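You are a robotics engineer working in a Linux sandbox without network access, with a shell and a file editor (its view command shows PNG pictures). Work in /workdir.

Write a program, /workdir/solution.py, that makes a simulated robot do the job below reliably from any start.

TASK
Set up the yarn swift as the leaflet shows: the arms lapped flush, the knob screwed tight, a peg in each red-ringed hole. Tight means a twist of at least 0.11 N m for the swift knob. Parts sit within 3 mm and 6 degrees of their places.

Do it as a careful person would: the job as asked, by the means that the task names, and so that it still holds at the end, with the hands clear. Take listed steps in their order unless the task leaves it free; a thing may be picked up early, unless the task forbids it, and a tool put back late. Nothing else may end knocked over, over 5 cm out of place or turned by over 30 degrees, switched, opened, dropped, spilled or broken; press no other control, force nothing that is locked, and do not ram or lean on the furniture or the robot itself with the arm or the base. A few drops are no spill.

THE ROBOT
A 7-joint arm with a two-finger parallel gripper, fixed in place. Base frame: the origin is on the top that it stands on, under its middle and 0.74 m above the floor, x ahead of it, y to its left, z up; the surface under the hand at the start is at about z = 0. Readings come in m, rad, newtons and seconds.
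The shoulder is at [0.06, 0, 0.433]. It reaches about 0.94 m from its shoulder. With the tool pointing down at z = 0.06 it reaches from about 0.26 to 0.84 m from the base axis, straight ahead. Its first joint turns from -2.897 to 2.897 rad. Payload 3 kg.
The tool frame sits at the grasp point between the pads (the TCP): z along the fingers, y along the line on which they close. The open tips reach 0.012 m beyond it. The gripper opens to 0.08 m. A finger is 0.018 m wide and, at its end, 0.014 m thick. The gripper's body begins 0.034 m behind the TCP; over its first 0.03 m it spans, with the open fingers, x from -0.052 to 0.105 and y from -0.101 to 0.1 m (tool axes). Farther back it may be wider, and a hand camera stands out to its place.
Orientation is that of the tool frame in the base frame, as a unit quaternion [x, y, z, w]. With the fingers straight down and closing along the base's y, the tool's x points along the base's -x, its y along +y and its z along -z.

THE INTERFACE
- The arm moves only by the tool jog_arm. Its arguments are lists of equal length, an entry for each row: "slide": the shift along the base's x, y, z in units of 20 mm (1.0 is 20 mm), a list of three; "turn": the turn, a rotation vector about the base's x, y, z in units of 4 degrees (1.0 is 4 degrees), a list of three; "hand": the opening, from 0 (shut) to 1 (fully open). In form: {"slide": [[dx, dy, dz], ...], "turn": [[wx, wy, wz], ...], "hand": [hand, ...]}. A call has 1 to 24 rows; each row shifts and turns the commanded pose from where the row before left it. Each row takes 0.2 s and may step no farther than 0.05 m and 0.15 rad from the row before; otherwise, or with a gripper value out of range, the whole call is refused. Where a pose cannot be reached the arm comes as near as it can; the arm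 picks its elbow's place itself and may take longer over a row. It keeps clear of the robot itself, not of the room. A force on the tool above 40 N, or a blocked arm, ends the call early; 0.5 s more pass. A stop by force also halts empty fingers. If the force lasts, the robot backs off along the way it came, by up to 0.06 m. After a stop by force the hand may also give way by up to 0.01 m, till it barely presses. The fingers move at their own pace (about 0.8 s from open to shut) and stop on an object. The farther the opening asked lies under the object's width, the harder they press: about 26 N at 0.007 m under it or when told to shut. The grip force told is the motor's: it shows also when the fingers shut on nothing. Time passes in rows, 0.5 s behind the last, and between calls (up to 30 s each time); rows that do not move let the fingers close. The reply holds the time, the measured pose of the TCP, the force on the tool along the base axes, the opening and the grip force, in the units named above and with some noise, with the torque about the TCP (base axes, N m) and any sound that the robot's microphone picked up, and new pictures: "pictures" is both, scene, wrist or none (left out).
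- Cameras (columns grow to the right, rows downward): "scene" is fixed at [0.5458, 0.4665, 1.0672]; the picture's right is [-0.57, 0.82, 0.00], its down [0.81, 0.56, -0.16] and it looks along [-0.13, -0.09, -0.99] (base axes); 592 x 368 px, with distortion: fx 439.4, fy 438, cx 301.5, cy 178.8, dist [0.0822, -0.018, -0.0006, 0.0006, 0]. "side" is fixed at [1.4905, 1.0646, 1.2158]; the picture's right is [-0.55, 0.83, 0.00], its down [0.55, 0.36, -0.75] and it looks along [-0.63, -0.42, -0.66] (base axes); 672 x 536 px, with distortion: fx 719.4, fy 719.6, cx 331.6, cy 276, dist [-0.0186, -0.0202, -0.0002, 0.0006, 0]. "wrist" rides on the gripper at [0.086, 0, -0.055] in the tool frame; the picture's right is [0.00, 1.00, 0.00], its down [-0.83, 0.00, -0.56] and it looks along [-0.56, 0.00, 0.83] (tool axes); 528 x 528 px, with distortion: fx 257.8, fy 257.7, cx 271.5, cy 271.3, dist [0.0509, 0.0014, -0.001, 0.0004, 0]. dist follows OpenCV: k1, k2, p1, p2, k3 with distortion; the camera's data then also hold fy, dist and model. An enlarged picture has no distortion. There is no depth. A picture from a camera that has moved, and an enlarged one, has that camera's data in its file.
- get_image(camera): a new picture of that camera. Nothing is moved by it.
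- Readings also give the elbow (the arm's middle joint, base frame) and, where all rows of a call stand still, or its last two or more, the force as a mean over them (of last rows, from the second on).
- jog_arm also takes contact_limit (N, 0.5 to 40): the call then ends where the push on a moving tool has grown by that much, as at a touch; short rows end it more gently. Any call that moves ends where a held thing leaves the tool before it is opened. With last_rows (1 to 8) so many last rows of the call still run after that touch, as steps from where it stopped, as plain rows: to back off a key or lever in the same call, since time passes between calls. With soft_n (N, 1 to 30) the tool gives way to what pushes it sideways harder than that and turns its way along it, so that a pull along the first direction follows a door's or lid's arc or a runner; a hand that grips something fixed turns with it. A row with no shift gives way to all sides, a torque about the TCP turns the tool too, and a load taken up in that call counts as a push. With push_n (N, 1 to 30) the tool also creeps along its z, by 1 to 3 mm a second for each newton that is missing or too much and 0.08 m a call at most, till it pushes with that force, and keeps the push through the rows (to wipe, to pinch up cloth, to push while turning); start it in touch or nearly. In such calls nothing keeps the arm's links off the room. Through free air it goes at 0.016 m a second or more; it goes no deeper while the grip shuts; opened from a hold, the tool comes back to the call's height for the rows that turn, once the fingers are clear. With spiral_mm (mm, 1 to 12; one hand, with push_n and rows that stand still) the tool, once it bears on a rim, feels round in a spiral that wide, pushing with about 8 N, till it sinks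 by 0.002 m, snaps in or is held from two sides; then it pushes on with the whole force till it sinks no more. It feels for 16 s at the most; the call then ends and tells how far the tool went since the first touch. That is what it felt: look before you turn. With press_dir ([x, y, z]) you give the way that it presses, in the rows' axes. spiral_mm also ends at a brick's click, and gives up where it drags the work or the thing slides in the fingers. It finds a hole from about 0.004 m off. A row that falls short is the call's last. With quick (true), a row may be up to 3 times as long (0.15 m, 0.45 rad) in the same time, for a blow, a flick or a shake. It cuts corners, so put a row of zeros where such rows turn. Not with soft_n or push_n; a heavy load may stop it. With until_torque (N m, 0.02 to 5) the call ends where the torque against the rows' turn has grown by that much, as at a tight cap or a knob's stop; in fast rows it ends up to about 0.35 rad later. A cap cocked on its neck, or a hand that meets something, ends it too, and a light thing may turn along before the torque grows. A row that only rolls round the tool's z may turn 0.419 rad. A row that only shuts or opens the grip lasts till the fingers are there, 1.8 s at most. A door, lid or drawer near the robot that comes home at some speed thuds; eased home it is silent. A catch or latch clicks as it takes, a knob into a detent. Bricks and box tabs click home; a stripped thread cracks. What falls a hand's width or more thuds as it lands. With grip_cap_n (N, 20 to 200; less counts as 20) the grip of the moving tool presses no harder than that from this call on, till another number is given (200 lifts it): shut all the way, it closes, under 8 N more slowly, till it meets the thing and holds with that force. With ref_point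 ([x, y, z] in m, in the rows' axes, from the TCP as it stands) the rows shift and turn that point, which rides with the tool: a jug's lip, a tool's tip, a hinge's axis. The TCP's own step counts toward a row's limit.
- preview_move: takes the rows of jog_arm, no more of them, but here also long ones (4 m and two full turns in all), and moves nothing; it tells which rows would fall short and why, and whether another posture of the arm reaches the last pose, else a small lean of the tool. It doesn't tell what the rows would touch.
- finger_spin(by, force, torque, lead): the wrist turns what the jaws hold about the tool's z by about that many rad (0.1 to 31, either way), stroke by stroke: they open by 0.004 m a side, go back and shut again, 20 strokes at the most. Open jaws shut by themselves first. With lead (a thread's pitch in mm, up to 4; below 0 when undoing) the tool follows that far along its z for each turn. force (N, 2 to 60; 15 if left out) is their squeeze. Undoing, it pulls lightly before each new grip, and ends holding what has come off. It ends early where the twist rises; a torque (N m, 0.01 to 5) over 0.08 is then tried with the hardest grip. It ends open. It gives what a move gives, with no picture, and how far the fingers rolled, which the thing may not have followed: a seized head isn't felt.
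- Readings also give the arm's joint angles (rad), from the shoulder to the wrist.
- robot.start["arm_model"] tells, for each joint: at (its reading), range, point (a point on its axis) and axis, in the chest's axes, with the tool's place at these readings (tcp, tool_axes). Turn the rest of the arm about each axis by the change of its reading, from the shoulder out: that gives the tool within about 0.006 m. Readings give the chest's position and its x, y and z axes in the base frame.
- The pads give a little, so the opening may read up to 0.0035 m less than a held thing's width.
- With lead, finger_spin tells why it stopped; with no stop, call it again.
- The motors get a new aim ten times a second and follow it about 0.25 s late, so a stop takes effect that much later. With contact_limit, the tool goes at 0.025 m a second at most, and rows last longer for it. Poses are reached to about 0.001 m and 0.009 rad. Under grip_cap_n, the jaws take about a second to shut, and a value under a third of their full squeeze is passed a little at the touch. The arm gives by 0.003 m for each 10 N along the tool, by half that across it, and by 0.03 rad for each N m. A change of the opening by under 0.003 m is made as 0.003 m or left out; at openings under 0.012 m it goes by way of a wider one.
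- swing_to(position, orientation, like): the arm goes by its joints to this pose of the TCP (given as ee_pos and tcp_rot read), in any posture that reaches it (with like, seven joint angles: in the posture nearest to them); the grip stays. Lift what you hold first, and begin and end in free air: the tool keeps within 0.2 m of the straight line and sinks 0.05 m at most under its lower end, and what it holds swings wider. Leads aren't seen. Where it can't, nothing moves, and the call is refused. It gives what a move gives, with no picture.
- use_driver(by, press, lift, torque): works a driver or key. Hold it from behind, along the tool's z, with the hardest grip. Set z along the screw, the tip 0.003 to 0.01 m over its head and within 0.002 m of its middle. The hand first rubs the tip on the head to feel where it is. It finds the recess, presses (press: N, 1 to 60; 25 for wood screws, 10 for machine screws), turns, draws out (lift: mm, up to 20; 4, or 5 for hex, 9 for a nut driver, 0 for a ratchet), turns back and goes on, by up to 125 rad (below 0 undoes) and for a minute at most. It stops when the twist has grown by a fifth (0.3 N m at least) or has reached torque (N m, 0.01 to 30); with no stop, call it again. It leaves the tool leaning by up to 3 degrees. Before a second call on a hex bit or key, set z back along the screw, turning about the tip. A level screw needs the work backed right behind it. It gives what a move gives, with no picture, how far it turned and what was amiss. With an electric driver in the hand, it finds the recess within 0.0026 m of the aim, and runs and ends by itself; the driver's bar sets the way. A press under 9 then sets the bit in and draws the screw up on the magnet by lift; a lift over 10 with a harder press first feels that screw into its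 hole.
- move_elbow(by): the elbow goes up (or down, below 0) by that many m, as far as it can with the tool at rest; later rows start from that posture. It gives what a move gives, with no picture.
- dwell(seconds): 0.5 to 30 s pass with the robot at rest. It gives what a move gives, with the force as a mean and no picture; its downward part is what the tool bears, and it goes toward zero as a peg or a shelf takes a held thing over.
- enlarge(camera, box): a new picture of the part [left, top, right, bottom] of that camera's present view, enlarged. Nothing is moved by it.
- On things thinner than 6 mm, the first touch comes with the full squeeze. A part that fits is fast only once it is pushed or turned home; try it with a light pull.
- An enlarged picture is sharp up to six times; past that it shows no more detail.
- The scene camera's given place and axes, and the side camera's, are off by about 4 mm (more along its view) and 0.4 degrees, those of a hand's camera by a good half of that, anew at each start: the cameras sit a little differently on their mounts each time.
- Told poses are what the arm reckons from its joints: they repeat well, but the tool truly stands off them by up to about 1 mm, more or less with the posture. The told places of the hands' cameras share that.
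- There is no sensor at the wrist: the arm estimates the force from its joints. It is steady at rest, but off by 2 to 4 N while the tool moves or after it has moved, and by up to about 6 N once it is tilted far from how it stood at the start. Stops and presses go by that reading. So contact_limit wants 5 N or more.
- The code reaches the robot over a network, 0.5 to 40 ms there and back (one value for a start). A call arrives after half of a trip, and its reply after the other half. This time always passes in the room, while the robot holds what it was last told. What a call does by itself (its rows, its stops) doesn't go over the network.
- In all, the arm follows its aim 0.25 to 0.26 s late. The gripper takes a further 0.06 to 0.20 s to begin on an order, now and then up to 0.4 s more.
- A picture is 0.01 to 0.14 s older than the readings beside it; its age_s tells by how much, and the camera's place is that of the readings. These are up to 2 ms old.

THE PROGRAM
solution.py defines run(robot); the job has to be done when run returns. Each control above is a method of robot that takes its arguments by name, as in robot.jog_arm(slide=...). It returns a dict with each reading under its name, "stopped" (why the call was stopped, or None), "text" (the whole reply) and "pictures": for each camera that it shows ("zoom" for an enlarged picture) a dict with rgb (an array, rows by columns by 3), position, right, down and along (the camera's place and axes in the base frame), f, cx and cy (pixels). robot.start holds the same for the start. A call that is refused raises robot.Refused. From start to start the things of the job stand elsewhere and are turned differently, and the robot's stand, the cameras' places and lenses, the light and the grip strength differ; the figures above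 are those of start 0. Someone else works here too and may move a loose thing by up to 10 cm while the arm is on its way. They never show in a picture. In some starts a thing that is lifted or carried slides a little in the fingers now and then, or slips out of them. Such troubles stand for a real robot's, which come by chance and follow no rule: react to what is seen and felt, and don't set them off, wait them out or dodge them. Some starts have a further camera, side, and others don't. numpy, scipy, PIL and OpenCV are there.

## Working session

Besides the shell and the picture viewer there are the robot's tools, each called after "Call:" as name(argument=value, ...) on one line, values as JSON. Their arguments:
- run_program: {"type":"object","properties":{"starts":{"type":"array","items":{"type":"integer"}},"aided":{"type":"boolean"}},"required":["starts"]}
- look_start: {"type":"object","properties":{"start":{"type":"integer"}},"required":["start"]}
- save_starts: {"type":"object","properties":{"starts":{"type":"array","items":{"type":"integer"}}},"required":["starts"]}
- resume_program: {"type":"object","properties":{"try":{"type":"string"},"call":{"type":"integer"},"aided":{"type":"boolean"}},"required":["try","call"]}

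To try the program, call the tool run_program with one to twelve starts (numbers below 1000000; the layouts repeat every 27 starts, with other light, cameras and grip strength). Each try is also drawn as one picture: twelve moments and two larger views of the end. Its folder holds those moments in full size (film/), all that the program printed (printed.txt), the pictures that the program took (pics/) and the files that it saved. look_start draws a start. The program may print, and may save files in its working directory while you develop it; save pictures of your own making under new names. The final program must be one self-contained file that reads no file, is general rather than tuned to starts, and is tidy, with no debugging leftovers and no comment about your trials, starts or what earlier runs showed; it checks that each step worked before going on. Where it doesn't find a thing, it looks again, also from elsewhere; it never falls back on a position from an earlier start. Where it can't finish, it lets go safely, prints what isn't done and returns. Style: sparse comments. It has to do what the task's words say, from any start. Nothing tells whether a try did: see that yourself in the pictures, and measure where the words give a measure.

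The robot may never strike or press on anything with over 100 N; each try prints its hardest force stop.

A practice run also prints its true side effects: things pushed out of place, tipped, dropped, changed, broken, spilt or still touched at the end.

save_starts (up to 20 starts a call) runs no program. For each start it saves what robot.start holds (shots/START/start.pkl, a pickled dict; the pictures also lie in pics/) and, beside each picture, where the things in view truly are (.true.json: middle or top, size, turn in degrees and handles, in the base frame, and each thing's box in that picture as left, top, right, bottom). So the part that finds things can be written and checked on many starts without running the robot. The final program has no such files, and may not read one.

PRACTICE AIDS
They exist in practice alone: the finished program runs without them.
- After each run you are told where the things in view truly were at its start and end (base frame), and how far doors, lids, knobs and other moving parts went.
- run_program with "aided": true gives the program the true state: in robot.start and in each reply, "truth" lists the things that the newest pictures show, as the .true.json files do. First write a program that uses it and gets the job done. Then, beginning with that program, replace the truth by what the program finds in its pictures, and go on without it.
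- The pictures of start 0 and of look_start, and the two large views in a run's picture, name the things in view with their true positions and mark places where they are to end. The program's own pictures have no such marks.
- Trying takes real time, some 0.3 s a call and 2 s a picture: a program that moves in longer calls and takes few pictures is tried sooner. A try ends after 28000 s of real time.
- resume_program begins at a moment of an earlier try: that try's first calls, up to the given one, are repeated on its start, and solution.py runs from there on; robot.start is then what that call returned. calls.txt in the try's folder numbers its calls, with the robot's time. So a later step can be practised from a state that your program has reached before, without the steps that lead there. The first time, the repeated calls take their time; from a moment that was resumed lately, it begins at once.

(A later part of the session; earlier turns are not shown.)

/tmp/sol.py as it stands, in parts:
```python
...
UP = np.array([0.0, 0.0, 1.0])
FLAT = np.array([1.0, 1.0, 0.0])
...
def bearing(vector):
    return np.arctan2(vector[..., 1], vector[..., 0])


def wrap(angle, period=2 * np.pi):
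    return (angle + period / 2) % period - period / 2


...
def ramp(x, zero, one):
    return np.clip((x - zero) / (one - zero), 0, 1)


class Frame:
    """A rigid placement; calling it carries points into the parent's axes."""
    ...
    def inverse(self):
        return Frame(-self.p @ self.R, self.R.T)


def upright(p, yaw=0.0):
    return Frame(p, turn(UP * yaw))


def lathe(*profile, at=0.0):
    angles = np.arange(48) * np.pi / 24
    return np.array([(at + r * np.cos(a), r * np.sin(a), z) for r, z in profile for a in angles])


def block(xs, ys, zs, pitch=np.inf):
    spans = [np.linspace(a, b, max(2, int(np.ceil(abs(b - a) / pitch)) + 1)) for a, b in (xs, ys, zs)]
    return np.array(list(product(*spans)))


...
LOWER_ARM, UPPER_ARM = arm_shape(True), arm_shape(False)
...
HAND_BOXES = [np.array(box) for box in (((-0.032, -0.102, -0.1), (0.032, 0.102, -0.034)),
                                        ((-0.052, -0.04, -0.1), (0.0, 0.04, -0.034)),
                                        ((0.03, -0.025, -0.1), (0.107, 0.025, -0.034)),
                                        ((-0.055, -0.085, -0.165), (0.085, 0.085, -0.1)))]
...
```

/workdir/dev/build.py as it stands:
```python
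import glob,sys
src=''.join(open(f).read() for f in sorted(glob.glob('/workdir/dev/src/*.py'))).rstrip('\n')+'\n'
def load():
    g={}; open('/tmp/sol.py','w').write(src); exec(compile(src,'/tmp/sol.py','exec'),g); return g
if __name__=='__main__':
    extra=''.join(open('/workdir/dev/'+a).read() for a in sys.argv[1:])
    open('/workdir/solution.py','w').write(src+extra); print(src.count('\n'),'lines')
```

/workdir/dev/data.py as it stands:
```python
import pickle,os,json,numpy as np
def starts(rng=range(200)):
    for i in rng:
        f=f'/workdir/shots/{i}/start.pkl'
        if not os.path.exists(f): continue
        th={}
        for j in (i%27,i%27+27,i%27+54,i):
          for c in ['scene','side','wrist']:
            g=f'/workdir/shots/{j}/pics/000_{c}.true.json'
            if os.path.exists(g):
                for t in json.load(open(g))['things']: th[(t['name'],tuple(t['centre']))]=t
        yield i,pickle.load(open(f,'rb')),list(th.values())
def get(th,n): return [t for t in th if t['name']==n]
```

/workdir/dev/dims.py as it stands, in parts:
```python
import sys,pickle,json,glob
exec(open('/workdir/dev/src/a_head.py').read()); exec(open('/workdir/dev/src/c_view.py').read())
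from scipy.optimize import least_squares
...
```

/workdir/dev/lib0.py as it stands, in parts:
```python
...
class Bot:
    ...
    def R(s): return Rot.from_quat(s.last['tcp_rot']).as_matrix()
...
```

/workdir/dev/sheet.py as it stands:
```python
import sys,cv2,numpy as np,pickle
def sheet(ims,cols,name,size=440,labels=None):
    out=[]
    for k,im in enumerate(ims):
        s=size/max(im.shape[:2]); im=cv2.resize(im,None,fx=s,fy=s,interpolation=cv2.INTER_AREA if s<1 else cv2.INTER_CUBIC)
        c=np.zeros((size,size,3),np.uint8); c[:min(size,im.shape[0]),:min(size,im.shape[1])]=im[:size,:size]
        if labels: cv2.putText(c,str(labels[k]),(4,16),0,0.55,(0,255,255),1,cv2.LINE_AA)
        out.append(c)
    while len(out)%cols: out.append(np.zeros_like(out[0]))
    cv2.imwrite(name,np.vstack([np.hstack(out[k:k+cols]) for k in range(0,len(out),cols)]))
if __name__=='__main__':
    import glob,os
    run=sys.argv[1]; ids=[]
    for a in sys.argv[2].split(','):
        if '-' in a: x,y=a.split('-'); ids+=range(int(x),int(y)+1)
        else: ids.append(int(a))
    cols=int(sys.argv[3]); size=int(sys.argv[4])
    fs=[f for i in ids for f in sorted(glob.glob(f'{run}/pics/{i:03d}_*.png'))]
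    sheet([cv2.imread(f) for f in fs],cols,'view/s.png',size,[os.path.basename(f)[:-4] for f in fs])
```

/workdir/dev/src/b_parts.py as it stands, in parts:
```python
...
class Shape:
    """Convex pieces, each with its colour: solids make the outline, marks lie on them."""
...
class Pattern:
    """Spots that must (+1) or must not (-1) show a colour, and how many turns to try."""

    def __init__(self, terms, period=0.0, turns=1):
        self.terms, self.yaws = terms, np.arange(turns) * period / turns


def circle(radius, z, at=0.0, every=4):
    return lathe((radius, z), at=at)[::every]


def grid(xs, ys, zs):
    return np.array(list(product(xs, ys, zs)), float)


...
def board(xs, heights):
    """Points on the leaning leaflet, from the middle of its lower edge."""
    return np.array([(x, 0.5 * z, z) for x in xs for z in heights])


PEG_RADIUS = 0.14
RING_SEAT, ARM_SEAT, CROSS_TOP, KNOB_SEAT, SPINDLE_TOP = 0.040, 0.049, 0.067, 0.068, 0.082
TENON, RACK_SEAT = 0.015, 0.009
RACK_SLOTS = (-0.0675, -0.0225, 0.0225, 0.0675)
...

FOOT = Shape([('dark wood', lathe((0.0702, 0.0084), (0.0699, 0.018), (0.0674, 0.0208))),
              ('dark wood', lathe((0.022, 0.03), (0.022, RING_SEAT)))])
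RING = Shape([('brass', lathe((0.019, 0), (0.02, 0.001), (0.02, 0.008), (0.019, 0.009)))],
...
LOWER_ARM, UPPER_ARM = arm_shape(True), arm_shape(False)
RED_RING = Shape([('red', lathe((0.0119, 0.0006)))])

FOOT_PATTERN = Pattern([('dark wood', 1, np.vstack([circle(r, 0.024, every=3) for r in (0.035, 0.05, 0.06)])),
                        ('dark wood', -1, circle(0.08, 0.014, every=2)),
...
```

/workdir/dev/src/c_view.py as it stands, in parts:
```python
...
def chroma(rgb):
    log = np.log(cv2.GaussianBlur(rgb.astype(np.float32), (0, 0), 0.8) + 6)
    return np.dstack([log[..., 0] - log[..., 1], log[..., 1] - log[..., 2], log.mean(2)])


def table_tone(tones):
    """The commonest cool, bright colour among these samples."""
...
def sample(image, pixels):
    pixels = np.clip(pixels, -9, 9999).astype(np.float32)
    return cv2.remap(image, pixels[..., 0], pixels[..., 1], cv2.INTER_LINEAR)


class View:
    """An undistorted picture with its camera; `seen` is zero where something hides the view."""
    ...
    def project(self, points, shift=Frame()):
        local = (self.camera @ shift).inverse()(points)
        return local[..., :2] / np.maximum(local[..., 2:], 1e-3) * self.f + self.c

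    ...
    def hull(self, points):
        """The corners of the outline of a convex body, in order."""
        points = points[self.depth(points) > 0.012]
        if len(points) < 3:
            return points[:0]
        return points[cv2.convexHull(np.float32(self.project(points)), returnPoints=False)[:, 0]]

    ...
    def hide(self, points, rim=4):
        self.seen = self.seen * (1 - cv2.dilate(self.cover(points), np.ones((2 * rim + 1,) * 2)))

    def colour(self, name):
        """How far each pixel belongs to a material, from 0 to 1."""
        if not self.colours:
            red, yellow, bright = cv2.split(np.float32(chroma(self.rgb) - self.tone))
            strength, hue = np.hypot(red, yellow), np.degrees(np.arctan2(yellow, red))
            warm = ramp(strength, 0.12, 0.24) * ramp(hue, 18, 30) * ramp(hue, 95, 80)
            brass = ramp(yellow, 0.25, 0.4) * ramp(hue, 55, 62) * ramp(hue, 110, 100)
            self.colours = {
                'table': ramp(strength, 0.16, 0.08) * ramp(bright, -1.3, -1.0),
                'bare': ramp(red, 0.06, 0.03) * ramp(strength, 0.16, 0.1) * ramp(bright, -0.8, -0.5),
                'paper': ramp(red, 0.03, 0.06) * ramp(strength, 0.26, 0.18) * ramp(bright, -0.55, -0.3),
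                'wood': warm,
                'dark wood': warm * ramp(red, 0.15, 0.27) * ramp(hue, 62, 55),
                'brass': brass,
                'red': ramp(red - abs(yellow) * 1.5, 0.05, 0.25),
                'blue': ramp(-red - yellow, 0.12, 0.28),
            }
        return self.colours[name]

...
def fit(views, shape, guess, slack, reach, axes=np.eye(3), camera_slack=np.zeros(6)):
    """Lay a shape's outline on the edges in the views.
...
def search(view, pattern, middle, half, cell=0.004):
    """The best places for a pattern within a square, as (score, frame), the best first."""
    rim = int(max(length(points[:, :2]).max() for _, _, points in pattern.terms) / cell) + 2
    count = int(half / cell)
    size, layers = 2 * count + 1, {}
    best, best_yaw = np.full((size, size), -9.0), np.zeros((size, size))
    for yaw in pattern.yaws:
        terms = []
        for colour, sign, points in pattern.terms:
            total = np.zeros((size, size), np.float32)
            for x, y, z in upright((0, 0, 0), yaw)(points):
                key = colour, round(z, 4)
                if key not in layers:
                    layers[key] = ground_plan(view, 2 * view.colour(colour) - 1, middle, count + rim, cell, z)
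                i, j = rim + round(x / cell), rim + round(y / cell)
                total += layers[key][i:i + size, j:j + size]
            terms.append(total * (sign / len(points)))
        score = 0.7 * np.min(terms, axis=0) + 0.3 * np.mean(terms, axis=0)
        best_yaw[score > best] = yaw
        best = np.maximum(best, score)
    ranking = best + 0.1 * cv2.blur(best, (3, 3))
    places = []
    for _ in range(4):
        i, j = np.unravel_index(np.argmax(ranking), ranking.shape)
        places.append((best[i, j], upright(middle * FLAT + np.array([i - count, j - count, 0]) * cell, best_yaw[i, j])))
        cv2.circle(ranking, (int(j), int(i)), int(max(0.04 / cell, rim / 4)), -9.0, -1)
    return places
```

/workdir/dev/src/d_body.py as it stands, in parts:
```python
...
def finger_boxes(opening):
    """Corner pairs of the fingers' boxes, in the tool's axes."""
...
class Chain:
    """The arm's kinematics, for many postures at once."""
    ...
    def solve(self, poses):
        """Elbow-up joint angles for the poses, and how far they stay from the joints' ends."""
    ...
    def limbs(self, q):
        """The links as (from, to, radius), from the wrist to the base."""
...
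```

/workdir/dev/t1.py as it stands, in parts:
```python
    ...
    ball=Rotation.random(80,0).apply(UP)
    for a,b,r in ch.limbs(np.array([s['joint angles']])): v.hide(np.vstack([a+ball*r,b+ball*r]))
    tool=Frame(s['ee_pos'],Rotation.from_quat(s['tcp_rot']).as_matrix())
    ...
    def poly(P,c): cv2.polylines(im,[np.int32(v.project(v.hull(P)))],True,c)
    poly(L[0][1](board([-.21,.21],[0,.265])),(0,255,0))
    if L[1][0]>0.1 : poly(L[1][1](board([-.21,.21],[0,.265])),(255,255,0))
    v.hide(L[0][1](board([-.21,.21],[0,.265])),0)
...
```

View /workdir/view/s.png

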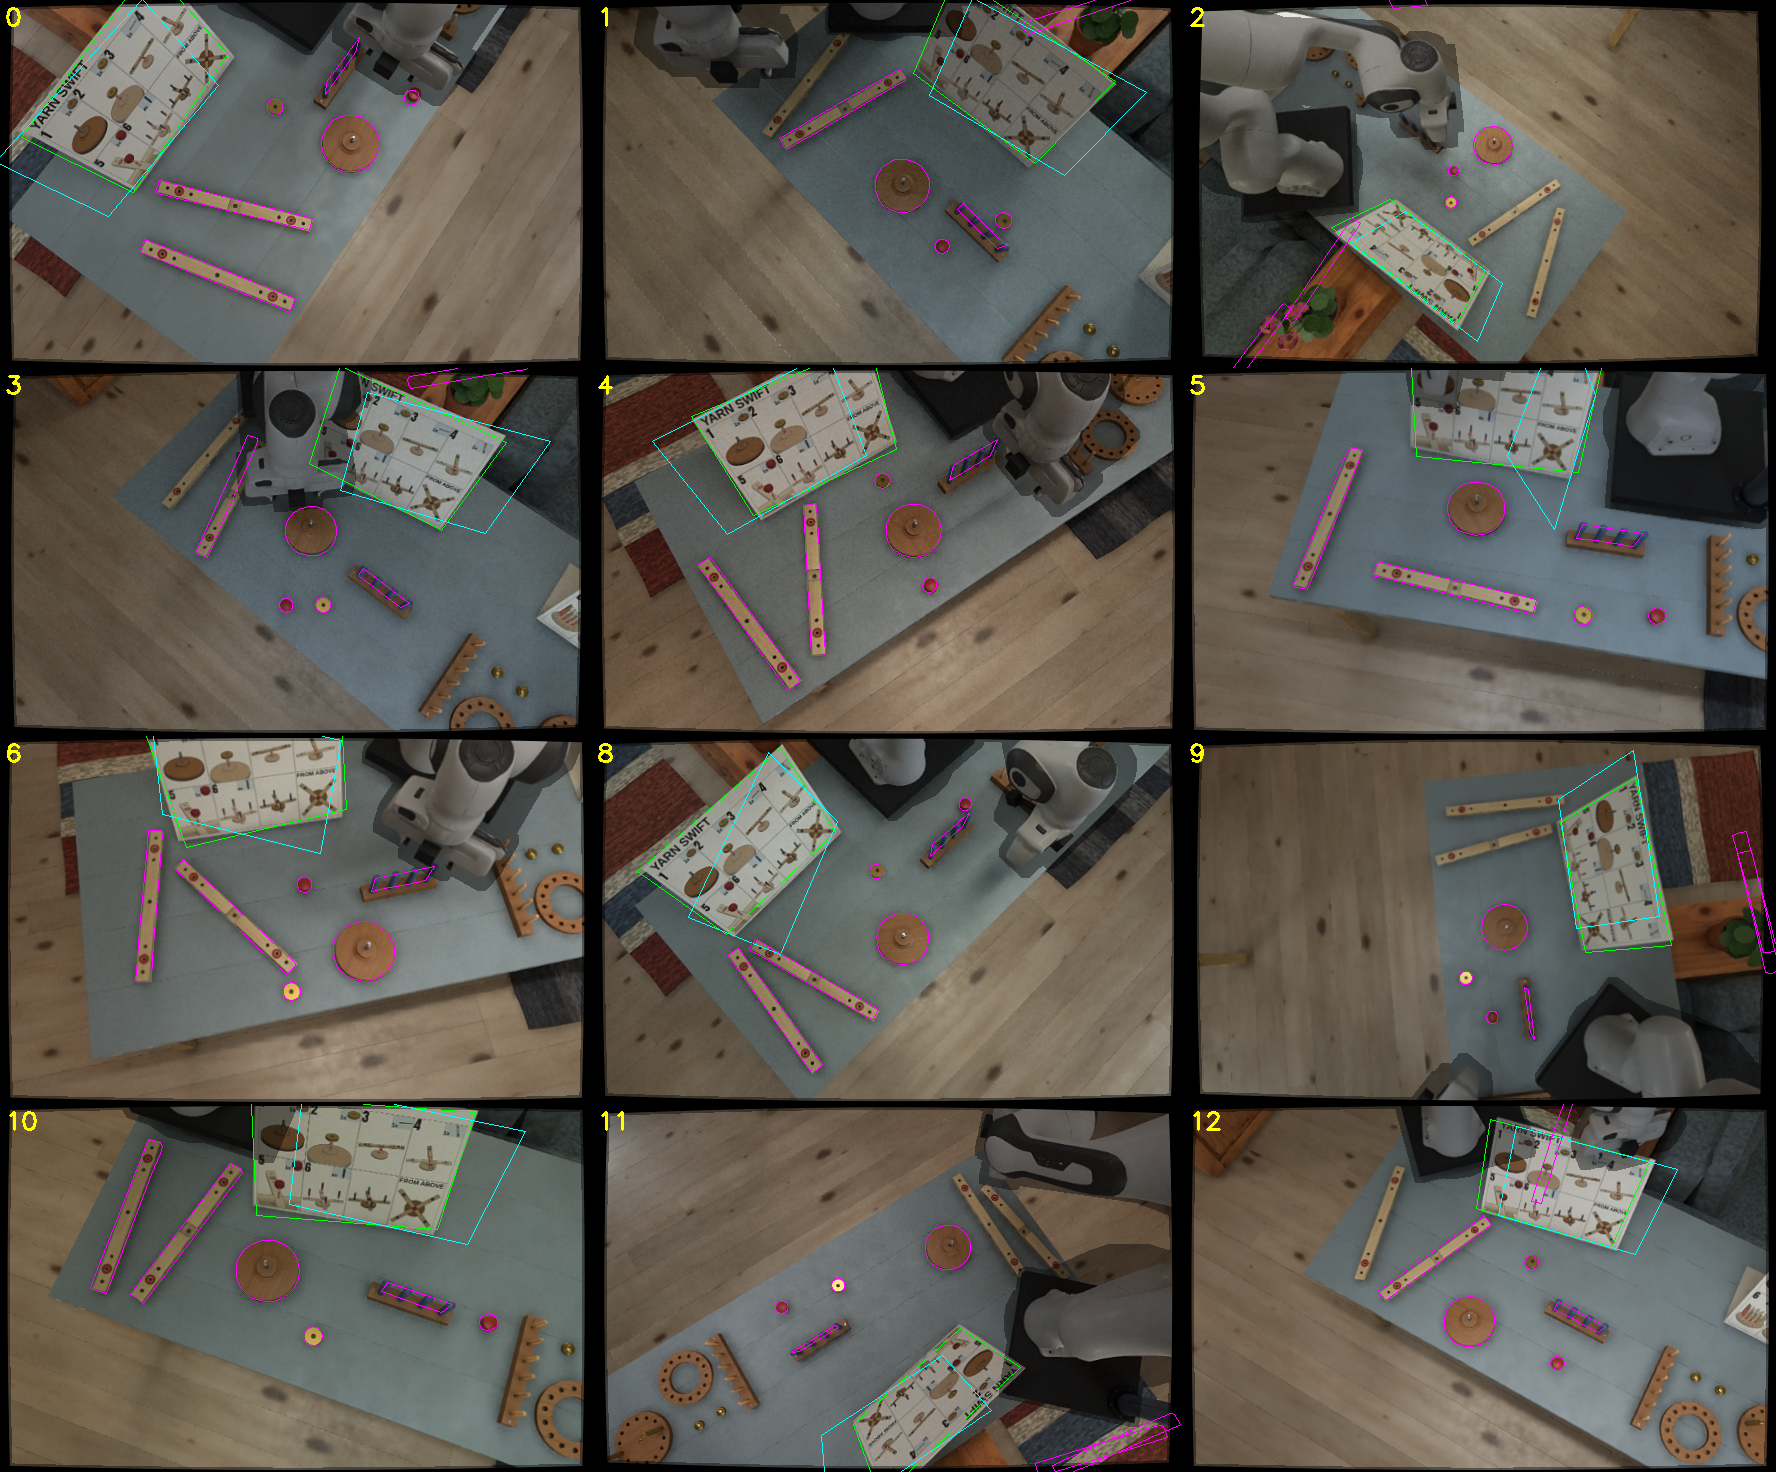

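```bash
cd /workdir/dev; python3 - <<'E'
s=open('src/b_parts.py').read()
a=s.index("FOOT_PATTERN =")
s=s[:a]+'''LEAFLET = Shape([('paper', board((-0.21, 0.21), (0, LEAFLET_TOP)))])

FOOT_PATTERN = Pattern([('dark wood', 1, np.vstack([circle(r, 0.024, every=3) for r in (0.035, 0.05, 0.06)])),
                        ('dark wood', -1, circle(0.08, 0.014, every=2)),
                        ('table', 0.5, circle(0.088, 0.01, every=2))])
RING_PATTERN = Pattern([('brass', 1, circle(0.015, 0.009)), ('brass', -1, circle(0.027, 0.005))])
KNOB_PATTERN = Pattern([('red', 1, circle(0.011, 0.018)), ('red', 1, circle(0.002, 0.018, every=12)),
                        ('red', -1, circle(0.03, 0.014)), ('table', 0.5, circle(0.034, 0.014))])
ARM_PATTERN = Pattern([('wood', 1, grid([-0.182, -0.09, -0.06, -0.03, 0.03, 0.06, 0.09, 0.182], [-0.008, 0.008], [0.018])),
                       ('dark wood', -1, grid([-0.09, -0.05, 0.05, 0.09], [0], [0.018])),
                       ('reddish', 0.5, np.vstack([circle(0.008, 0.018, x, 8) for x in (-PEG_RADIUS, PEG_RADIUS)])),
                       ('table', 1, grid(np.linspace(-0.18, 0.18, 7), [-0.028, 0.028], [0.009]))], np.pi, 120)
RACK_PATTERN = Pattern([('blue', 1, grid(RACK_SLOTS, [0], [0.035, 0.055, 0.075, 0.097])),
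                        ('table', -1, grid(np.linspace(-0.09, 0.09, 7), [-0.01, 0.01], [0.024]))], np.pi, 60)
LEAFLET_PATTERN = Pattern([('paper', 1, board(np.linspace(-0.195, 0.195, 9), [0.015, 0.07, 0.13, 0.19, 0.25])),
                           ('bare', -1, board(np.linspace(-0.195, 0.195, 9), [0.015, 0.07, 0.13, 0.19, 0.25])),
                           ('paper', -1, np.vstack([board([-0.23, 0.23], [0.015, 0.07, 0.13, 0.19, 0.25]),
                                                    board(np.linspace(-0.195, 0.195, 5), [0.285])])),
                           ('bare', 1, grid(np.linspace(-0.195, 0.195, 9), [-0.018], [0]))], 2 * np.pi, 120)

'''
s=s.replace("PEG_RADIUS = 0.14\n","PEG_RADIUS, LEAFLET_TOP = 0.14, 0.265\n").replace('"""Spots that must (+1) or must not (-1) show a colour, and how many turns to try."""','"""Spots that must (1), should (0.5) or must not (-1) show a colour, and the turns to try."""')
s=s.replace("RED_RING = Shape([('red', lathe((0.0119, 0.0006)))])\n\n","RED_RING = Shape([('red', lathe((0.0119, 0.0006)))])\n")
open('src/b_parts.py','w').write(s)
s=open('src/c_view.py').read()
s=s.replace("for colour, sign, points in pattern.terms","for colour, weight, points in pattern.terms").replace("terms.append(total * (sign / len(points)))","terms.append(total * (weight / len(points)) + 1 - abs(weight))")
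s=s.replace("                'blue':","                'reddish': ramp(red - yellow, -0.02, 0.1) * ramp(strength, 0.12, 0.24),\n                'blue':")
open('src/c_view.py','w').write(s)
s=open('t1.py').read()
s=s.replace("poly(L[0][1](board([-.21,.21],[0,.265])),(0,255,0))","""f,q,_=fit([v],LEAFLET,L[0][1],[.02,.02,0,0,0,.1],.025); poly(f(board([-.21,.21],[0,.265])),(0,255,0)); T=get(th,'leaflet')
    out.append(f'q{q:.2f}'+''.join(f" {f.inverse()(t['centre'])[:2]} {wrap(np.degrees(bearing(f.R[:,0]))-t['yaw'],180):.1f}" for t in T[:1]))
    v.hide(f(board([-.21,.21],[0,.265])),2); L=[(0,f)]+search(v,LEAFLET_PATTERN,mid,.95,.01); out.append(f'{L[1][0]:.2f}')""").replace("L[1][0]>0.1","L[1][0]>0.25")
s=s.replace("a+ball*r,b+ball*r","a+ball*(r+.015),b+ball*(r+.015)")
open('t1.py','w').write(s)
E
python3 t1.py 0 40
cat > t2.py <<'E'
import build,time,sys; globals().update(build.load())
from data import *
from sheet import sheet
def told(d): return Frame(d['position'],Rotation.from_matrix(np.array([d['right'],d['down'],d['along']]).T).as_matrix())
ims=[]
for i,s,th in starts([0,2,8,11,16,22]):
    d=s['pictures']['side']; v=View(d,told(d),np.zeros(3)); ch=Chain(s); im=cv2.resize(np.uint8(v.rgb[:,:,::-1]),None,fx=2,fy=2)
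    def poly(P,c): cv2.polylines(im,[np.int32(v.project(v.hull(P))*2+.5)],True,c)
    ball=Rotation.random(200,0).apply(UP)
    for a,b,r in ch.limbs(np.array([s['joint angles']])): poly(np.vstack([a+ball*r,b+ball*r]),(0,255,0))
    tool=Frame(s['ee_pos'],Rotation.from_quat(s['tcp_rot']).as_matrix())
    for b in HAND_BOXES+finger_boxes(.08): poly(tool(block(*b.T)),(255,0,255))
    poly(block((-0.19, 0.15), (-0.13, 0.21), (0.07, 0.1)),(0,255,255))
    c=np.int32(v.project(tool.p+UP*.15)*2); x,y=max(0,c[0]-300),max(0,c[1]-300); ims.append(im[y:y+600,x:x+600])
    po=np.r_[tool.p,0,0][None]; po[0,3]=np.arctan2(-tool.R[0,1],tool.R[1,1]); print(ch.solve(po)[0].round(3),s['joint angles'])
sheet(ims,3,'/workdir/view/s2.png',640)
E
python3 t2.py
```

```text
0 1.4s leaf 0.73 0.47 0.37 0.35 | q0.68 [-0.004  0.096] -0.0 | 0.14 | foot 1.00(3) 0.37(38) | ring 1.00(2) 0.08(179) | knob 0.58(9) 0.43(924) | arm 0.42(14) 0.41(14) 0.33(88) | rack 0.73(4) 0.50(48)
1 1.3s leaf 0.66 0.46 0.39 0.32 | q0.49 [0.001 0.097] 4.3 | 0.15 | foot 1.00(5) 0.37(704) | ring 0.97(3) 0.44(724) | knob 1.00(7) 0.25(764) | arm 0.34(16) 0.32(12) 0.31(90) | rack 0.89(1) 0.41(45)
2 1.3s leaf 0.78 0.45 0.42 0.35 | q0.72 [-0.005  0.08 ] 0.3 | 0.23 | foot 1.00(6) 0.35(1035) | ring 0.97(5) 0.47(645) | knob 1.00(6) 0.48(777) | arm 0.48(12) 0.45(8) 0.32(143) | rack 0.08(532) 0.08(946)
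3 1.4s leaf 0.62 0.48 0.43 0.37 | q0.74 [-0.     0.093] -0.2 | 0.24 | foot 0.84(16) 0.46(642) | ring 0.98(9) 0.38(837) | knob 1.00(8) 0.30(821) | arm 0.32(721) 0.32(368) 0.31(16) | rack 0.92(12) 0.44(48)
4 1.4s leaf 0.70 0.54 0.36 0.35 | q0.79 [0.009 0.09 ] -0.0 | 0.13 | foot 1.00(9) 0.39(771) | ring 0.99(9) 0.08(447) | knob 1.00(11) 0.42(627) | arm 0.50(2) 0.36(23) 0.36(459) | rack 0.88(9) 0.61(41)
5 1.3s leaf 0.54 0.41 0.36 0.28 | q0.92 | 0.12 | foot 1.00 0.42 | ring 1.00 0.08 | knob 1.00 0.28 | arm 0.34 0.33 0.31 | rack 0.98 0.44
6 1.3s leaf 0.58 0.42 0.36 0.35 | q1.00 [0.005 0.091] -0.5 | 0.12 | foot 1.00(8) 0.46(406) | ring 1.00(4) 0.08(471) | knob 1.00(5) 0.52(557) | arm 0.41(5) 0.32(8) 0.31(423) | rack 0.88(7) 0.58(41)
8 1.3s leaf 0.79 0.46 0.43 0.41 | q0.62 [0.013 0.074] -0.0 | 0.20 | foot 1.00(11) 0.30(51) | ring 0.97(15) 0.08(168) | knob 0.94(11) 0.43(918) | arm 0.38(7) 0.38(7) 0.32(153) | rack 0.95(13) 0.49(53)
9 1.3s leaf 0.78 0.52 0.46 0.36 | q0.71 | 0.22 | foot 1.00 0.31 | ring 0.98 0.47 | knob 1.00 0.16 | arm 0.34 0.30 0.29 | rack 0.74 0.34
10 1.3s leaf 0.59 0.42 0.41 0.35 | q0.65 | 0.23 | foot 1.00 0.36 | ring 1.00 0.08 | knob 1.00 0.10 | arm 0.31 0.30 0.29 | rack 0.94 0.44
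11 1.2s leaf 0.62 0.36 0.33 0.28 | q0.41 [0.002 0.086] -4.8 | 0.18 | foot 1.00(8) 0.42(585) | ring 0.97(6) 0.08(934) | knob 1.00(8) 0.46(725) | arm 0.35(22) 0.32(1124) 0.30(42) | rack 0.87(8) 0.41(51)
12 1.3s leaf 0.62 0.53 0.45 0.40 | q0.91 [0.002 0.086] 0.9 | 0.17 | foot 1.00(7) 0.52(815) | ring 0.92(5) 0.07(439) | knob 1.00(11) 0.31(805) | arm 0.40(16) 0.36(11) 0.31(882) | rack 0.98(9) 0.43(49)
13 1.2s leaf 0.53 0.36 0.33 0.30 | q0.95 [0.004 0.095] -0.1 | 0.12 | foot 1.00(6) 0.40(563) | ring 1.00(8) 0.08(170) | knob 1.00(6) 0.13(708) | arm 0.42(9) 0.36(9) 0.32(149) | rack 1.00(6) 0.44(42)
14 1.2s leaf 0.58 0.45 0.44 0.38 | q0.52 [-0.007  0.084] 2.3 | 0.14 | foot 0.47(16) 0.29(668) | ring 1.00(13) 0.08(167) | knob 1.00(13) 0.27(717) | arm 0.39(9) 0.34(121) 0.32(141) | rack 0.98(11) 0.43(53)
15 1.2s leaf 0.53 0.37 0.31 0.28 | q0.86 | 0.12 | foot 1.00(17) 0.33(23) | ring 0.96(15) 0.08(263) | knob 1.00(18) 0.49(863) | arm 0.45(21) 0.41(22) 0.32(633) | rack 0.96(22) 0.44(41)
16 1.3s leaf 0.71 0.48 0.42 0.35 | q0.66 [-0.003  0.074] -0.3 | 0.26 | foot 1.00(6) 0.33(520) | ring 0.09(515) 0.07(60) | knob 1.00(7) 0.11(336) | arm 0.41(6) 0.34(21) 0.32(147) | rack 0.10(581) 0.09(630)
17 1.3s leaf 0.35 0.22 0.21 0.19 | q0.93 | 0.11 | foot 1.00 0.40 | ring 0.07 0.07 | knob 1.00 0.29 | arm 0.42 0.37 0.32 | rack 0.95 0.43
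18 1.4s leaf 0.57 0.46 0.37 0.36 | q0.55 [-0.     0.085] 4.8 | 0.21 | foot 1.00(5) 0.50(583) | ring 0.98(4) 0.17(608) | knob 1.00(7) 0.43(702) | arm 0.46(5) 0.45(9) 0.41(221) | rack 0.58(11) 0.49(975)
19 1.3s leaf 0.54 0.35 0.35 0.34 | q0.96 | 0.11 | foot 1.00(12) 0.35(42) | ring 1.00(10) 0.08(432) | knob 1.00(11) 0.48(648) | arm 0.38(12) 0.39(14) 0.32(754) | rack 0.97(10) 0.47(39)
20 1.3s leaf 0.55 0.46 0.37 0.35 | q0.44 | 0.18 | foot 1.00(8) 0.41(673) | ring 1.00(7) 0.08(374) | knob 1.00(4) 0.41(960) | arm 0.47(157) 0.43(250) 0.38(94) | rack 0.95(6) 0.48(42)
21 1.3s leaf 0.63 0.45 0.39 0.36 | q0.52 | 0.26 | foot 1.00(1) 0.45(539) | ring 0.95(4) 0.40(863) | knob 1.00(1) 0.52(661) | arm 0.50(12) 0.34(11) 0.33(145) | rack 0.61(5) 0.31(48)
22 1.2s leaf 0.30 0.26 0.20 0.16 | q0.43 [ 0.038 -0.569] 0.1 | 0.10 | foot 0.41(497) 0.40(573) | ring 0.08(389) 0.08(31) | knob 1.00(9) 0.42(714) | arm 0.44(16) 0.35(114) 0.33(185) | rack 0.92(8) 0.44(52)
23 1.2s leaf 0.65 0.54 0.41 0.34 | q0.45 | 0.16 | foot 1.00(5) 0.40(583) | ring 0.96(4) 0.23(844) | knob 1.00(4) 0.40(858) | arm 0.35(448) 0.28(717) 0.28(204) | rack 0.90(4) 0.43(48)
24 1.3s leaf 0.49 0.37 0.36 0.31 | q0.93 [0.002 0.103] -0.1 | 0.21 | foot 1.00(9) 0.36(673) | ring 1.00(10) 0.08(623) | knob 1.00(8) 0.16(714) | arm 0.42(15) 0.33(770) 0.32(15) | rack 1.00(8) 0.44(44)
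25 1.2s leaf 0.53 0.38 0.35 0.27 | q0.86 | 0.19 | foot 1.00(6) 0.37(34) | ring 1.00(4) 0.08(329) | knob 1.00(11) 0.52(567) | arm 0.32(15) 0.30(156) 0.29(18) | rack 0.89(9) 0.51(57)
26 1.3s leaf 0.77 0.55 0.41 0.40 | q0.68 [0.003 0.097] -0.7 | 0.13 | foot 1.00(8) 0.38(542) | ring 1.00(8) 0.07(350) | knob 1.00(6) 0.17(581) | arm 0.37(6) 0.32(9) 0.31(765) | rack 0.99(6) 0.44(46)
27 1.2s leaf 0.29 0.27 0.23 0.21 | q0.85 [0.01  0.103] -0.6 | 0.23 | foot 1.00(9) 0.44(499) | ring 0.91(10) 0.07(166) | knob 1.00(9) 0.11(461) | arm 0.47(23) 0.40(2) 0.32(707) | rack 0.92(9) 0.42(36)
28 1.2s leaf 0.39 0.28 0.23 0.22 | q0.84 [0.009 0.098] -0.5 | 0.13 | foot 1.00(9) 0.41(490) | ring 1.00(13) 0.07(495) | knob 1.00(8) 0.10(325) | arm 0.33(18) 0.33(7) 0.32(441) | rack 0.89(11) 0.42(35)
29 1.2s leaf 0.52 0.34 0.33 0.28 | q0.95 [0.002 0.091] 0.6 | 0.27 | foot 1.00(1) 0.46(530) | ring 0.98(3) 0.11(801) | knob 1.00(3) 0.45(627) | arm 0.42(11) 0.42(15) 0.35(155) | rack 0.94(3) 0.43(41)
30 1.2s leaf 0.66 0.48 0.45 0.36 | q0.76 [0.007 0.093] -0.2 | 0.21 | foot 1.00(6) 0.46(556) | ring 1.00(6) 0.67(794) | knob 1.00(6) 0.35(709) | arm 0.48(3) 0.40(7) 0.31(138) | rack 0.92(6) 0.50(49)
31 1.2s leaf 0.42 0.30 0.26 0.24 | q0.62 [0.005 0.088] 1.5 | 0.10 | foot 1.00(11) 0.42(513) | ring 0.99(9) 0.35(572) | knob 1.00(8) 0.21(307) | arm 0.36(6) 0.29(321) 0.29(27) | rack 0.98(9) 0.44(48)
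32 1.2s leaf 0.59 0.44 0.41 0.38 | q0.78 | 0.16 | foot 1.00 0.47 | ring 1.00 0.08 | knob 1.00 0.43 | arm 0.46 0.45 0.30 | rack 0.46 0.40
33 1.2s leaf 0.65 0.48 0.42 0.37 | q0.77 [0.006 0.092] -0.7 | 0.21 | foot 1.00(4) 0.49(409) | ring 0.99(6) 0.09(940) | knob 1.00(1) 0.48(184) | arm 0.41(6) 0.41(19) 0.32(149) | rack 0.95(2) 0.51(44)
34 1.2s leaf 0.57 0.36 0.34 0.32 | q0.98 | 0.23 | foot 1.00(7) 0.43(821) | ring 0.08(238) 0.08(105) | knob 1.00(8) 0.49(576) | arm 0.50(9) 0.31(7) 0.28(486) | rack 0.87(4) 0.66(40)
35 1.2s leaf 0.25 0.19 0.16 0.15 | q1.00 [-0.001  0.098] -0.1 | 0.16 | foot 1.00(2) 0.47(577) | ring 0.94(6) 0.08(162) | knob 1.00(2) 0.53(937) | arm 0.39(12) 0.37(9) 0.35(144) | rack 0.99(4) 0.43(40)
36 1.2s leaf 0.69 0.55 0.46 0.34 | q0.60 | 0.27 | foot 1.00 0.37 | ring 1.00 0.08 | knob 0.49 0.37 | arm 0.44 0.42 0.35 | rack 0.57 0.35
37 1.2s leaf 0.19 0.17 0.17 0.16 | q0.82 | 0.17 | foot 1.00 0.48 | ring 1.00 0.08 | knob 1.00 0.53 | arm 0.44 0.40 0.34 | rack 0.98 0.44
38 1.2s leaf 0.50 0.37 0.36 0.35 | q0.67 [0.012 0.093] -0.0 | 0.21 | foot 1.00(3) 0.49(768) | ring 1.00(6) 0.09(396) | knob 1.00(9) 0.34(877) | arm 0.37(14) 0.35(14) 0.32(144) | rack 0.97(8) 0.49(35)
39 1.2s leaf 0.44 0.35 0.32 0.30 | q0.86 [-0.01   0.075] 0.3 | 0.12 | foot 1.00(16) 0.46(632) | ring 0.97(14) 0.08(222) | knob 1.00(18) 0.10(402) | arm 0.32(24) 0.31(108) 0.30(724) | rack 0.98(19) 0.44(49)
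[[ 1.279 -0.188  0.     2.595 -0.     0.734  1.277]] [1.257, -0.187, 0.023, 2.594, 0.007, 0.737, 1.272]
[[ 0.173 -0.132  0.     2.597 -0.     0.676  0.171]] [0.124, -0.131, 0.049, 2.597, 0.01, 0.675, 0.164]
[[ 0.027 -0.04   0.     2.644 -0.     0.538  0.027]] [0.105, -0.04, -0.08, 2.644, -0.007, 0.538, 0.031]
[[-0.896 -0.227  0.     2.568 -0.     0.801 -0.895]] [-0.881, -0.227, -0.014, 2.569, -0.003, 0.799, -0.894]
[[ 0.083 -0.274  0.     2.629  0.     0.787  0.082]] [0.037, -0.276, 0.045, 2.628, 0.017, 0.787, 0.07]
[[ 0.494  0.046  0.     2.349 -0.     0.747  0.492]] [0.496, 0.045, -0.002, 2.349, 0.0, 0.745, 0.492]
```

View /workdir/view/s2.png

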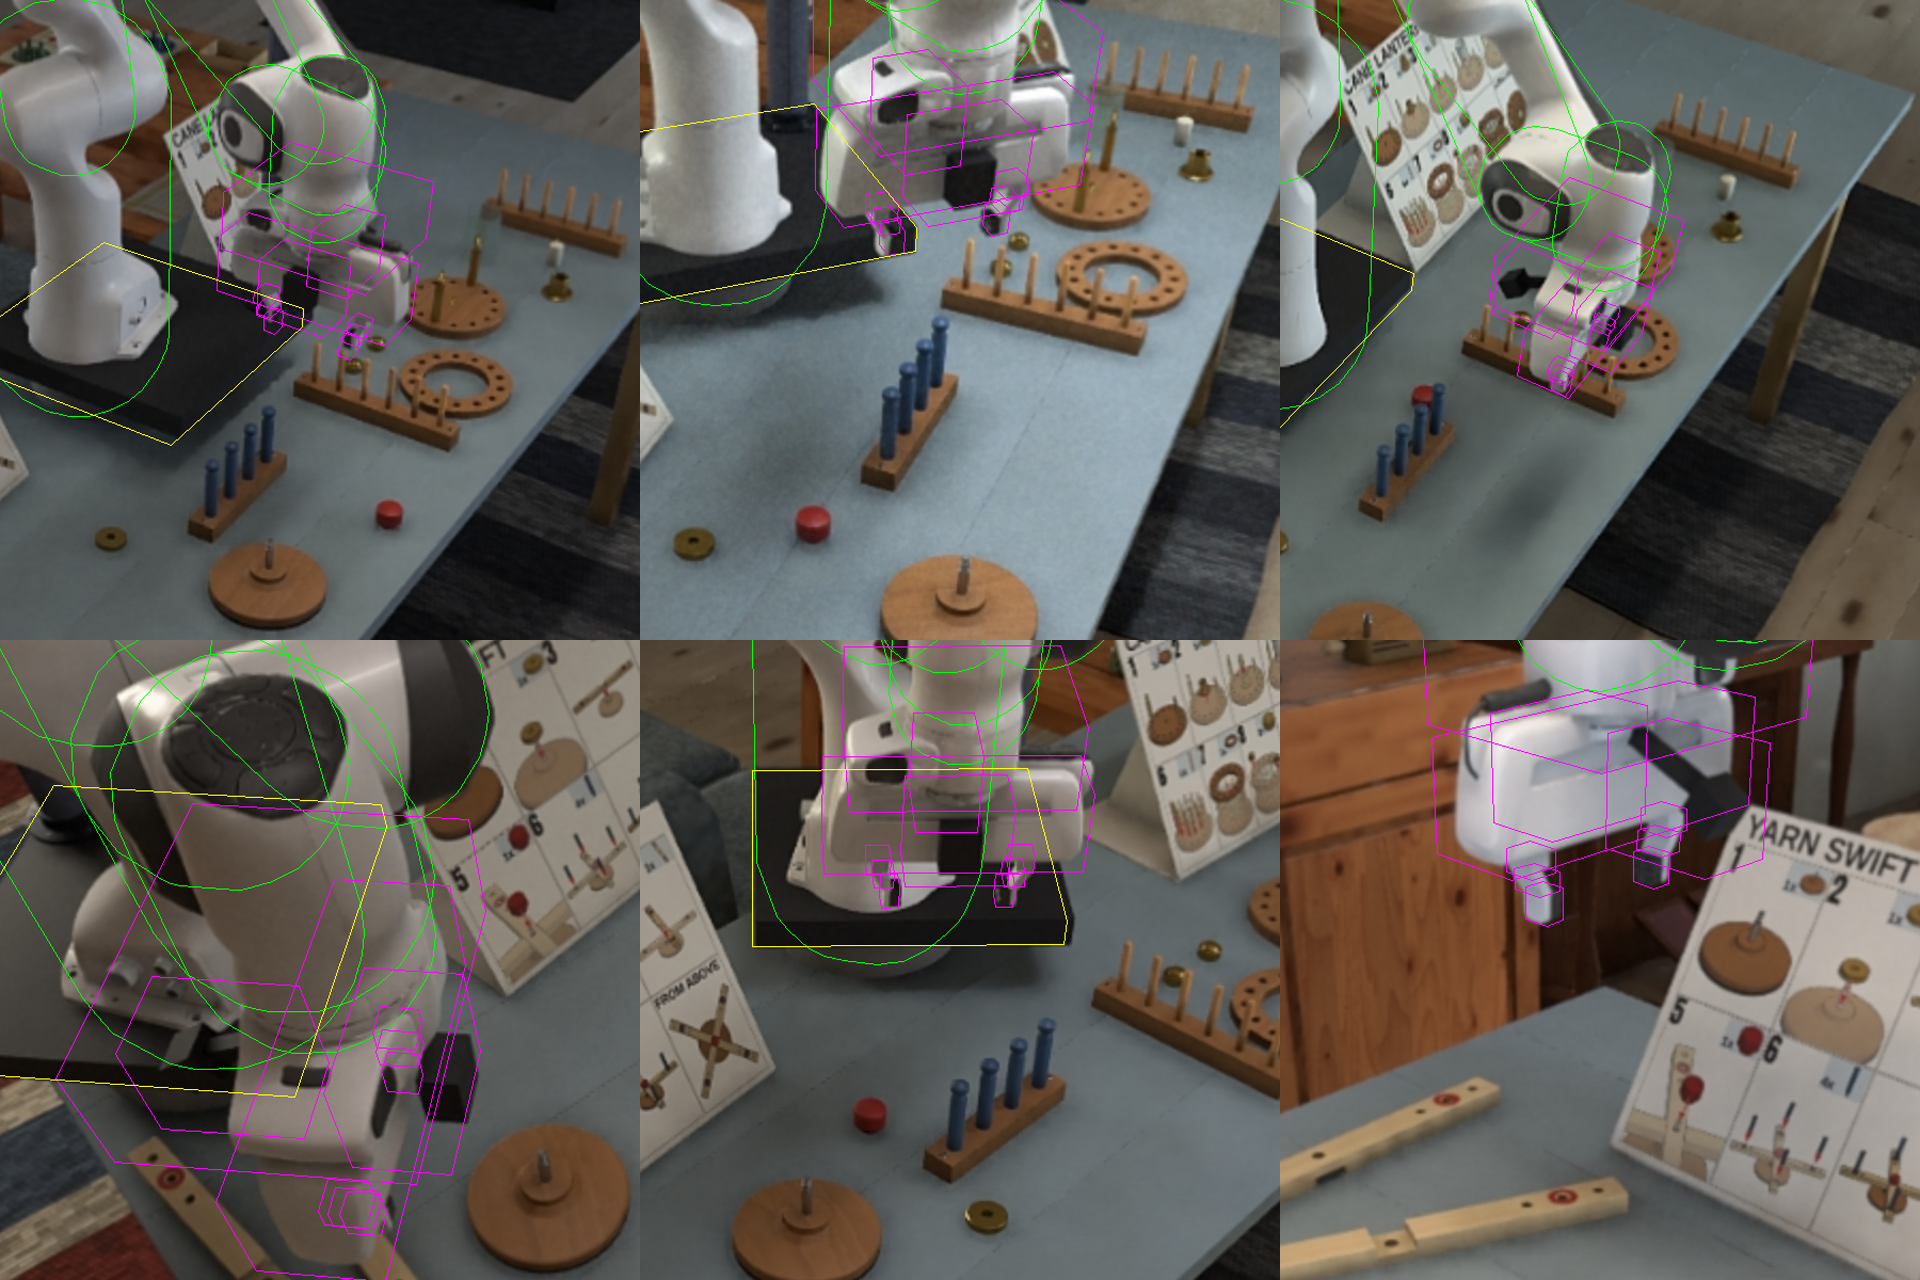

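```bash
cd /workdir/dev; cat > t3.py <<'E'
import build,time,sys; globals().update(build.load())
from data import *
np.set_printoptions(precision=2,suppress=True,linewidth=170)
def told(d): return Frame(d['position'],Rotation.from_matrix(np.array([d['right'],d['down'],d['along']]).T).as_matrix())
A=[];F=[];R=[];FL=[]
for i,s,th in starts():
    d=s['pictures']['scene']; tone=table_tone(chroma(d['rgb']).reshape(-1,3)); v=View(d,told(d),tone); c=np.float32(chroma(v.rgb)-tone)
    for t in get(th,'swift foot')[:1]:
        a,f=search(v,FOOT_PATTERN,np.array(t['centre']),.03)[0]
        if a<.9: continue
        off=f.p-np.array(t['centre'])*FLAT; F.append(np.median(sample(c,v.project(f(circle(.05,.024)))[None])[0],0))
        for t in get(th,'swift arm'):
            f,q,_=fit([v],UPPER_ARM,upright(np.array(t['centre'])*FLAT+off,np.radians(t['yaw'])),[.01,.01,0,0,0,.02],.01)
            if q<.6: continue
            A.append(np.median(sample(c,v.project(f(ARM_PATTERN.terms[0][2]))[None])[0],0)); R.append(np.median(sample(c,v.project(f(ARM_PATTERN.terms[2][2]))[None])[0],0))
    k=cv2.blur(c,(15,15)).reshape(-1,3); k=k[(k[:,0]>.12)&(k[:,1]>.1)]; FL.append(np.median(k,0))
for n,a in (('arm',A),('foot',F),('red',R),('floor',FL)):
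    a=np.array(a); a=np.c_[a,a[:,0]-a[:,1],np.degrees(np.arctan2(a[:,1],a[:,0]))]; print(n,len(a)); print(np.percentile(a,[0,5,50,95,100],axis=0).T)
E
python3 t3.py
```

```text
arm 58
[[ 0.19  0.2   0.22  0.24  0.24]
 [ 0.22  0.27  0.29  0.32  0.34]
 [-0.27 -0.08  0.17  0.27  0.33]
 [-0.1  -0.09 -0.07 -0.05 -0.03]
 [49.08 51.22 52.95 54.44 54.64]]
foot 30
[[ 0.38  0.4   0.41  0.43  0.43]
 [ 0.35  0.36  0.39  0.42  0.43]
 [-0.39 -0.37 -0.24 -0.05  0.04]
 [ 0.    0.    0.02  0.04  0.05]
 [41.59 41.87 43.3  44.85 44.99]]
red 58
[[ 0.46  0.51  0.62  0.73  0.77]
 [ 0.2   0.21  0.26  0.3   0.32]
 [-0.82 -0.63 -0.4  -0.21 -0.1 ]
 [ 0.25  0.26  0.36  0.46  0.5 ]
 [16.97 18.68 22.72 27.05 28.91]]
floor 39
[[ 0.18  0.19  0.2   0.23  0.24]
 [ 0.15  0.15  0.18  0.21  0.24]
 [-0.32 -0.23 -0.14  0.01  0.01]
 [ 0.    0.01  0.02  0.04  0.05]
 [37.48 38.2  41.59 43.27 44.91]]
```

```bash
cd /workdir/dev; python3 - <<'E'
s=open('src/b_parts.py').read()
s=s.replace("FOOT = Shape([('dark wood',","FOOT = Shape([('wood',").replace("              ('dark wood', lathe((0.022","              ('wood', lathe((0.022").replace("('reddish', 0.5,","('reddish', 1,")
open('src/b_parts.py','w').write(s)
s=open('src/c_view.py').read()
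s=s.replace("ramp(red, 0.15, 0.27) * ramp(hue, 62, 55)","ramp(red, 0.26, 0.34) * ramp(hue, 58, 52)").replace("ramp(red - yellow, -0.02, 0.1) * ramp(strength, 0.12, 0.24)","ramp(red - yellow, 0.04, 0.16) * ramp(strength, 0.15, 0.3)")
open('src/c_view.py','w').write(s)
E
cat > t4.py <<'E'
import build,time,sys; globals().update(build.load())
from data import *
from sheet import sheet
def told(d): return Frame(d['position'],Rotation.from_matrix(np.array([d['right'],d['down'],d['along']]).T).as_matrix())
ims=[]
for i,s,th in starts([1,2,8,11,16,18]):
  for cam in ('scene','side'):
    d=s['pictures'][cam]; v=View(d,told(d),table_tone(chroma(d['rgb']).reshape(-1,3))); im=cv2.resize(np.uint8(v.rgb[:,:,::-1]),None,fx=2,fy=2,interpolation=cv2.INTER_CUBIC)
    def poly(P,c): cv2.polylines(im,[np.int32(v.project(v.hull(P))*2+.5)],True,c)
    t=get(th,'leaflet')[0]; c=np.array(t['centre'])*FLAT; f=upright(c,np.radians(t['yaw']))
    if f.inverse()(get(th,'swift foot')[0]['centre'])[1]>0: f=upright(c,np.radians(t['yaw']+180))
    f=f@Frame([0,-.0965,0]); poly(f(board([-.21,.21],[0,.265])),(0,0,255))
    if cam=='scene':
        g=search(v,LEAFLET_PATTERN,c,.3,.01)[0][1]; poly(g(board([-.21,.21],[0,.265])),(255,0,0))
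        g,q,_=fit([v],LEAFLET,g,[.02,.02,0,0,0,.1],.025); poly(g(board([-.21,.21],[0,.265])),(0,255,0))
    c=np.int32(v.project(c+UP*.12)*2); x,y=max(0,c[0]-260),max(0,c[1]-260); ims.append(im[y:y+520,x:x+520])
sheet(ims,4,'/workdir/view/s2.png',490)
E
python3 t4.py
```

```text
(no output)
```

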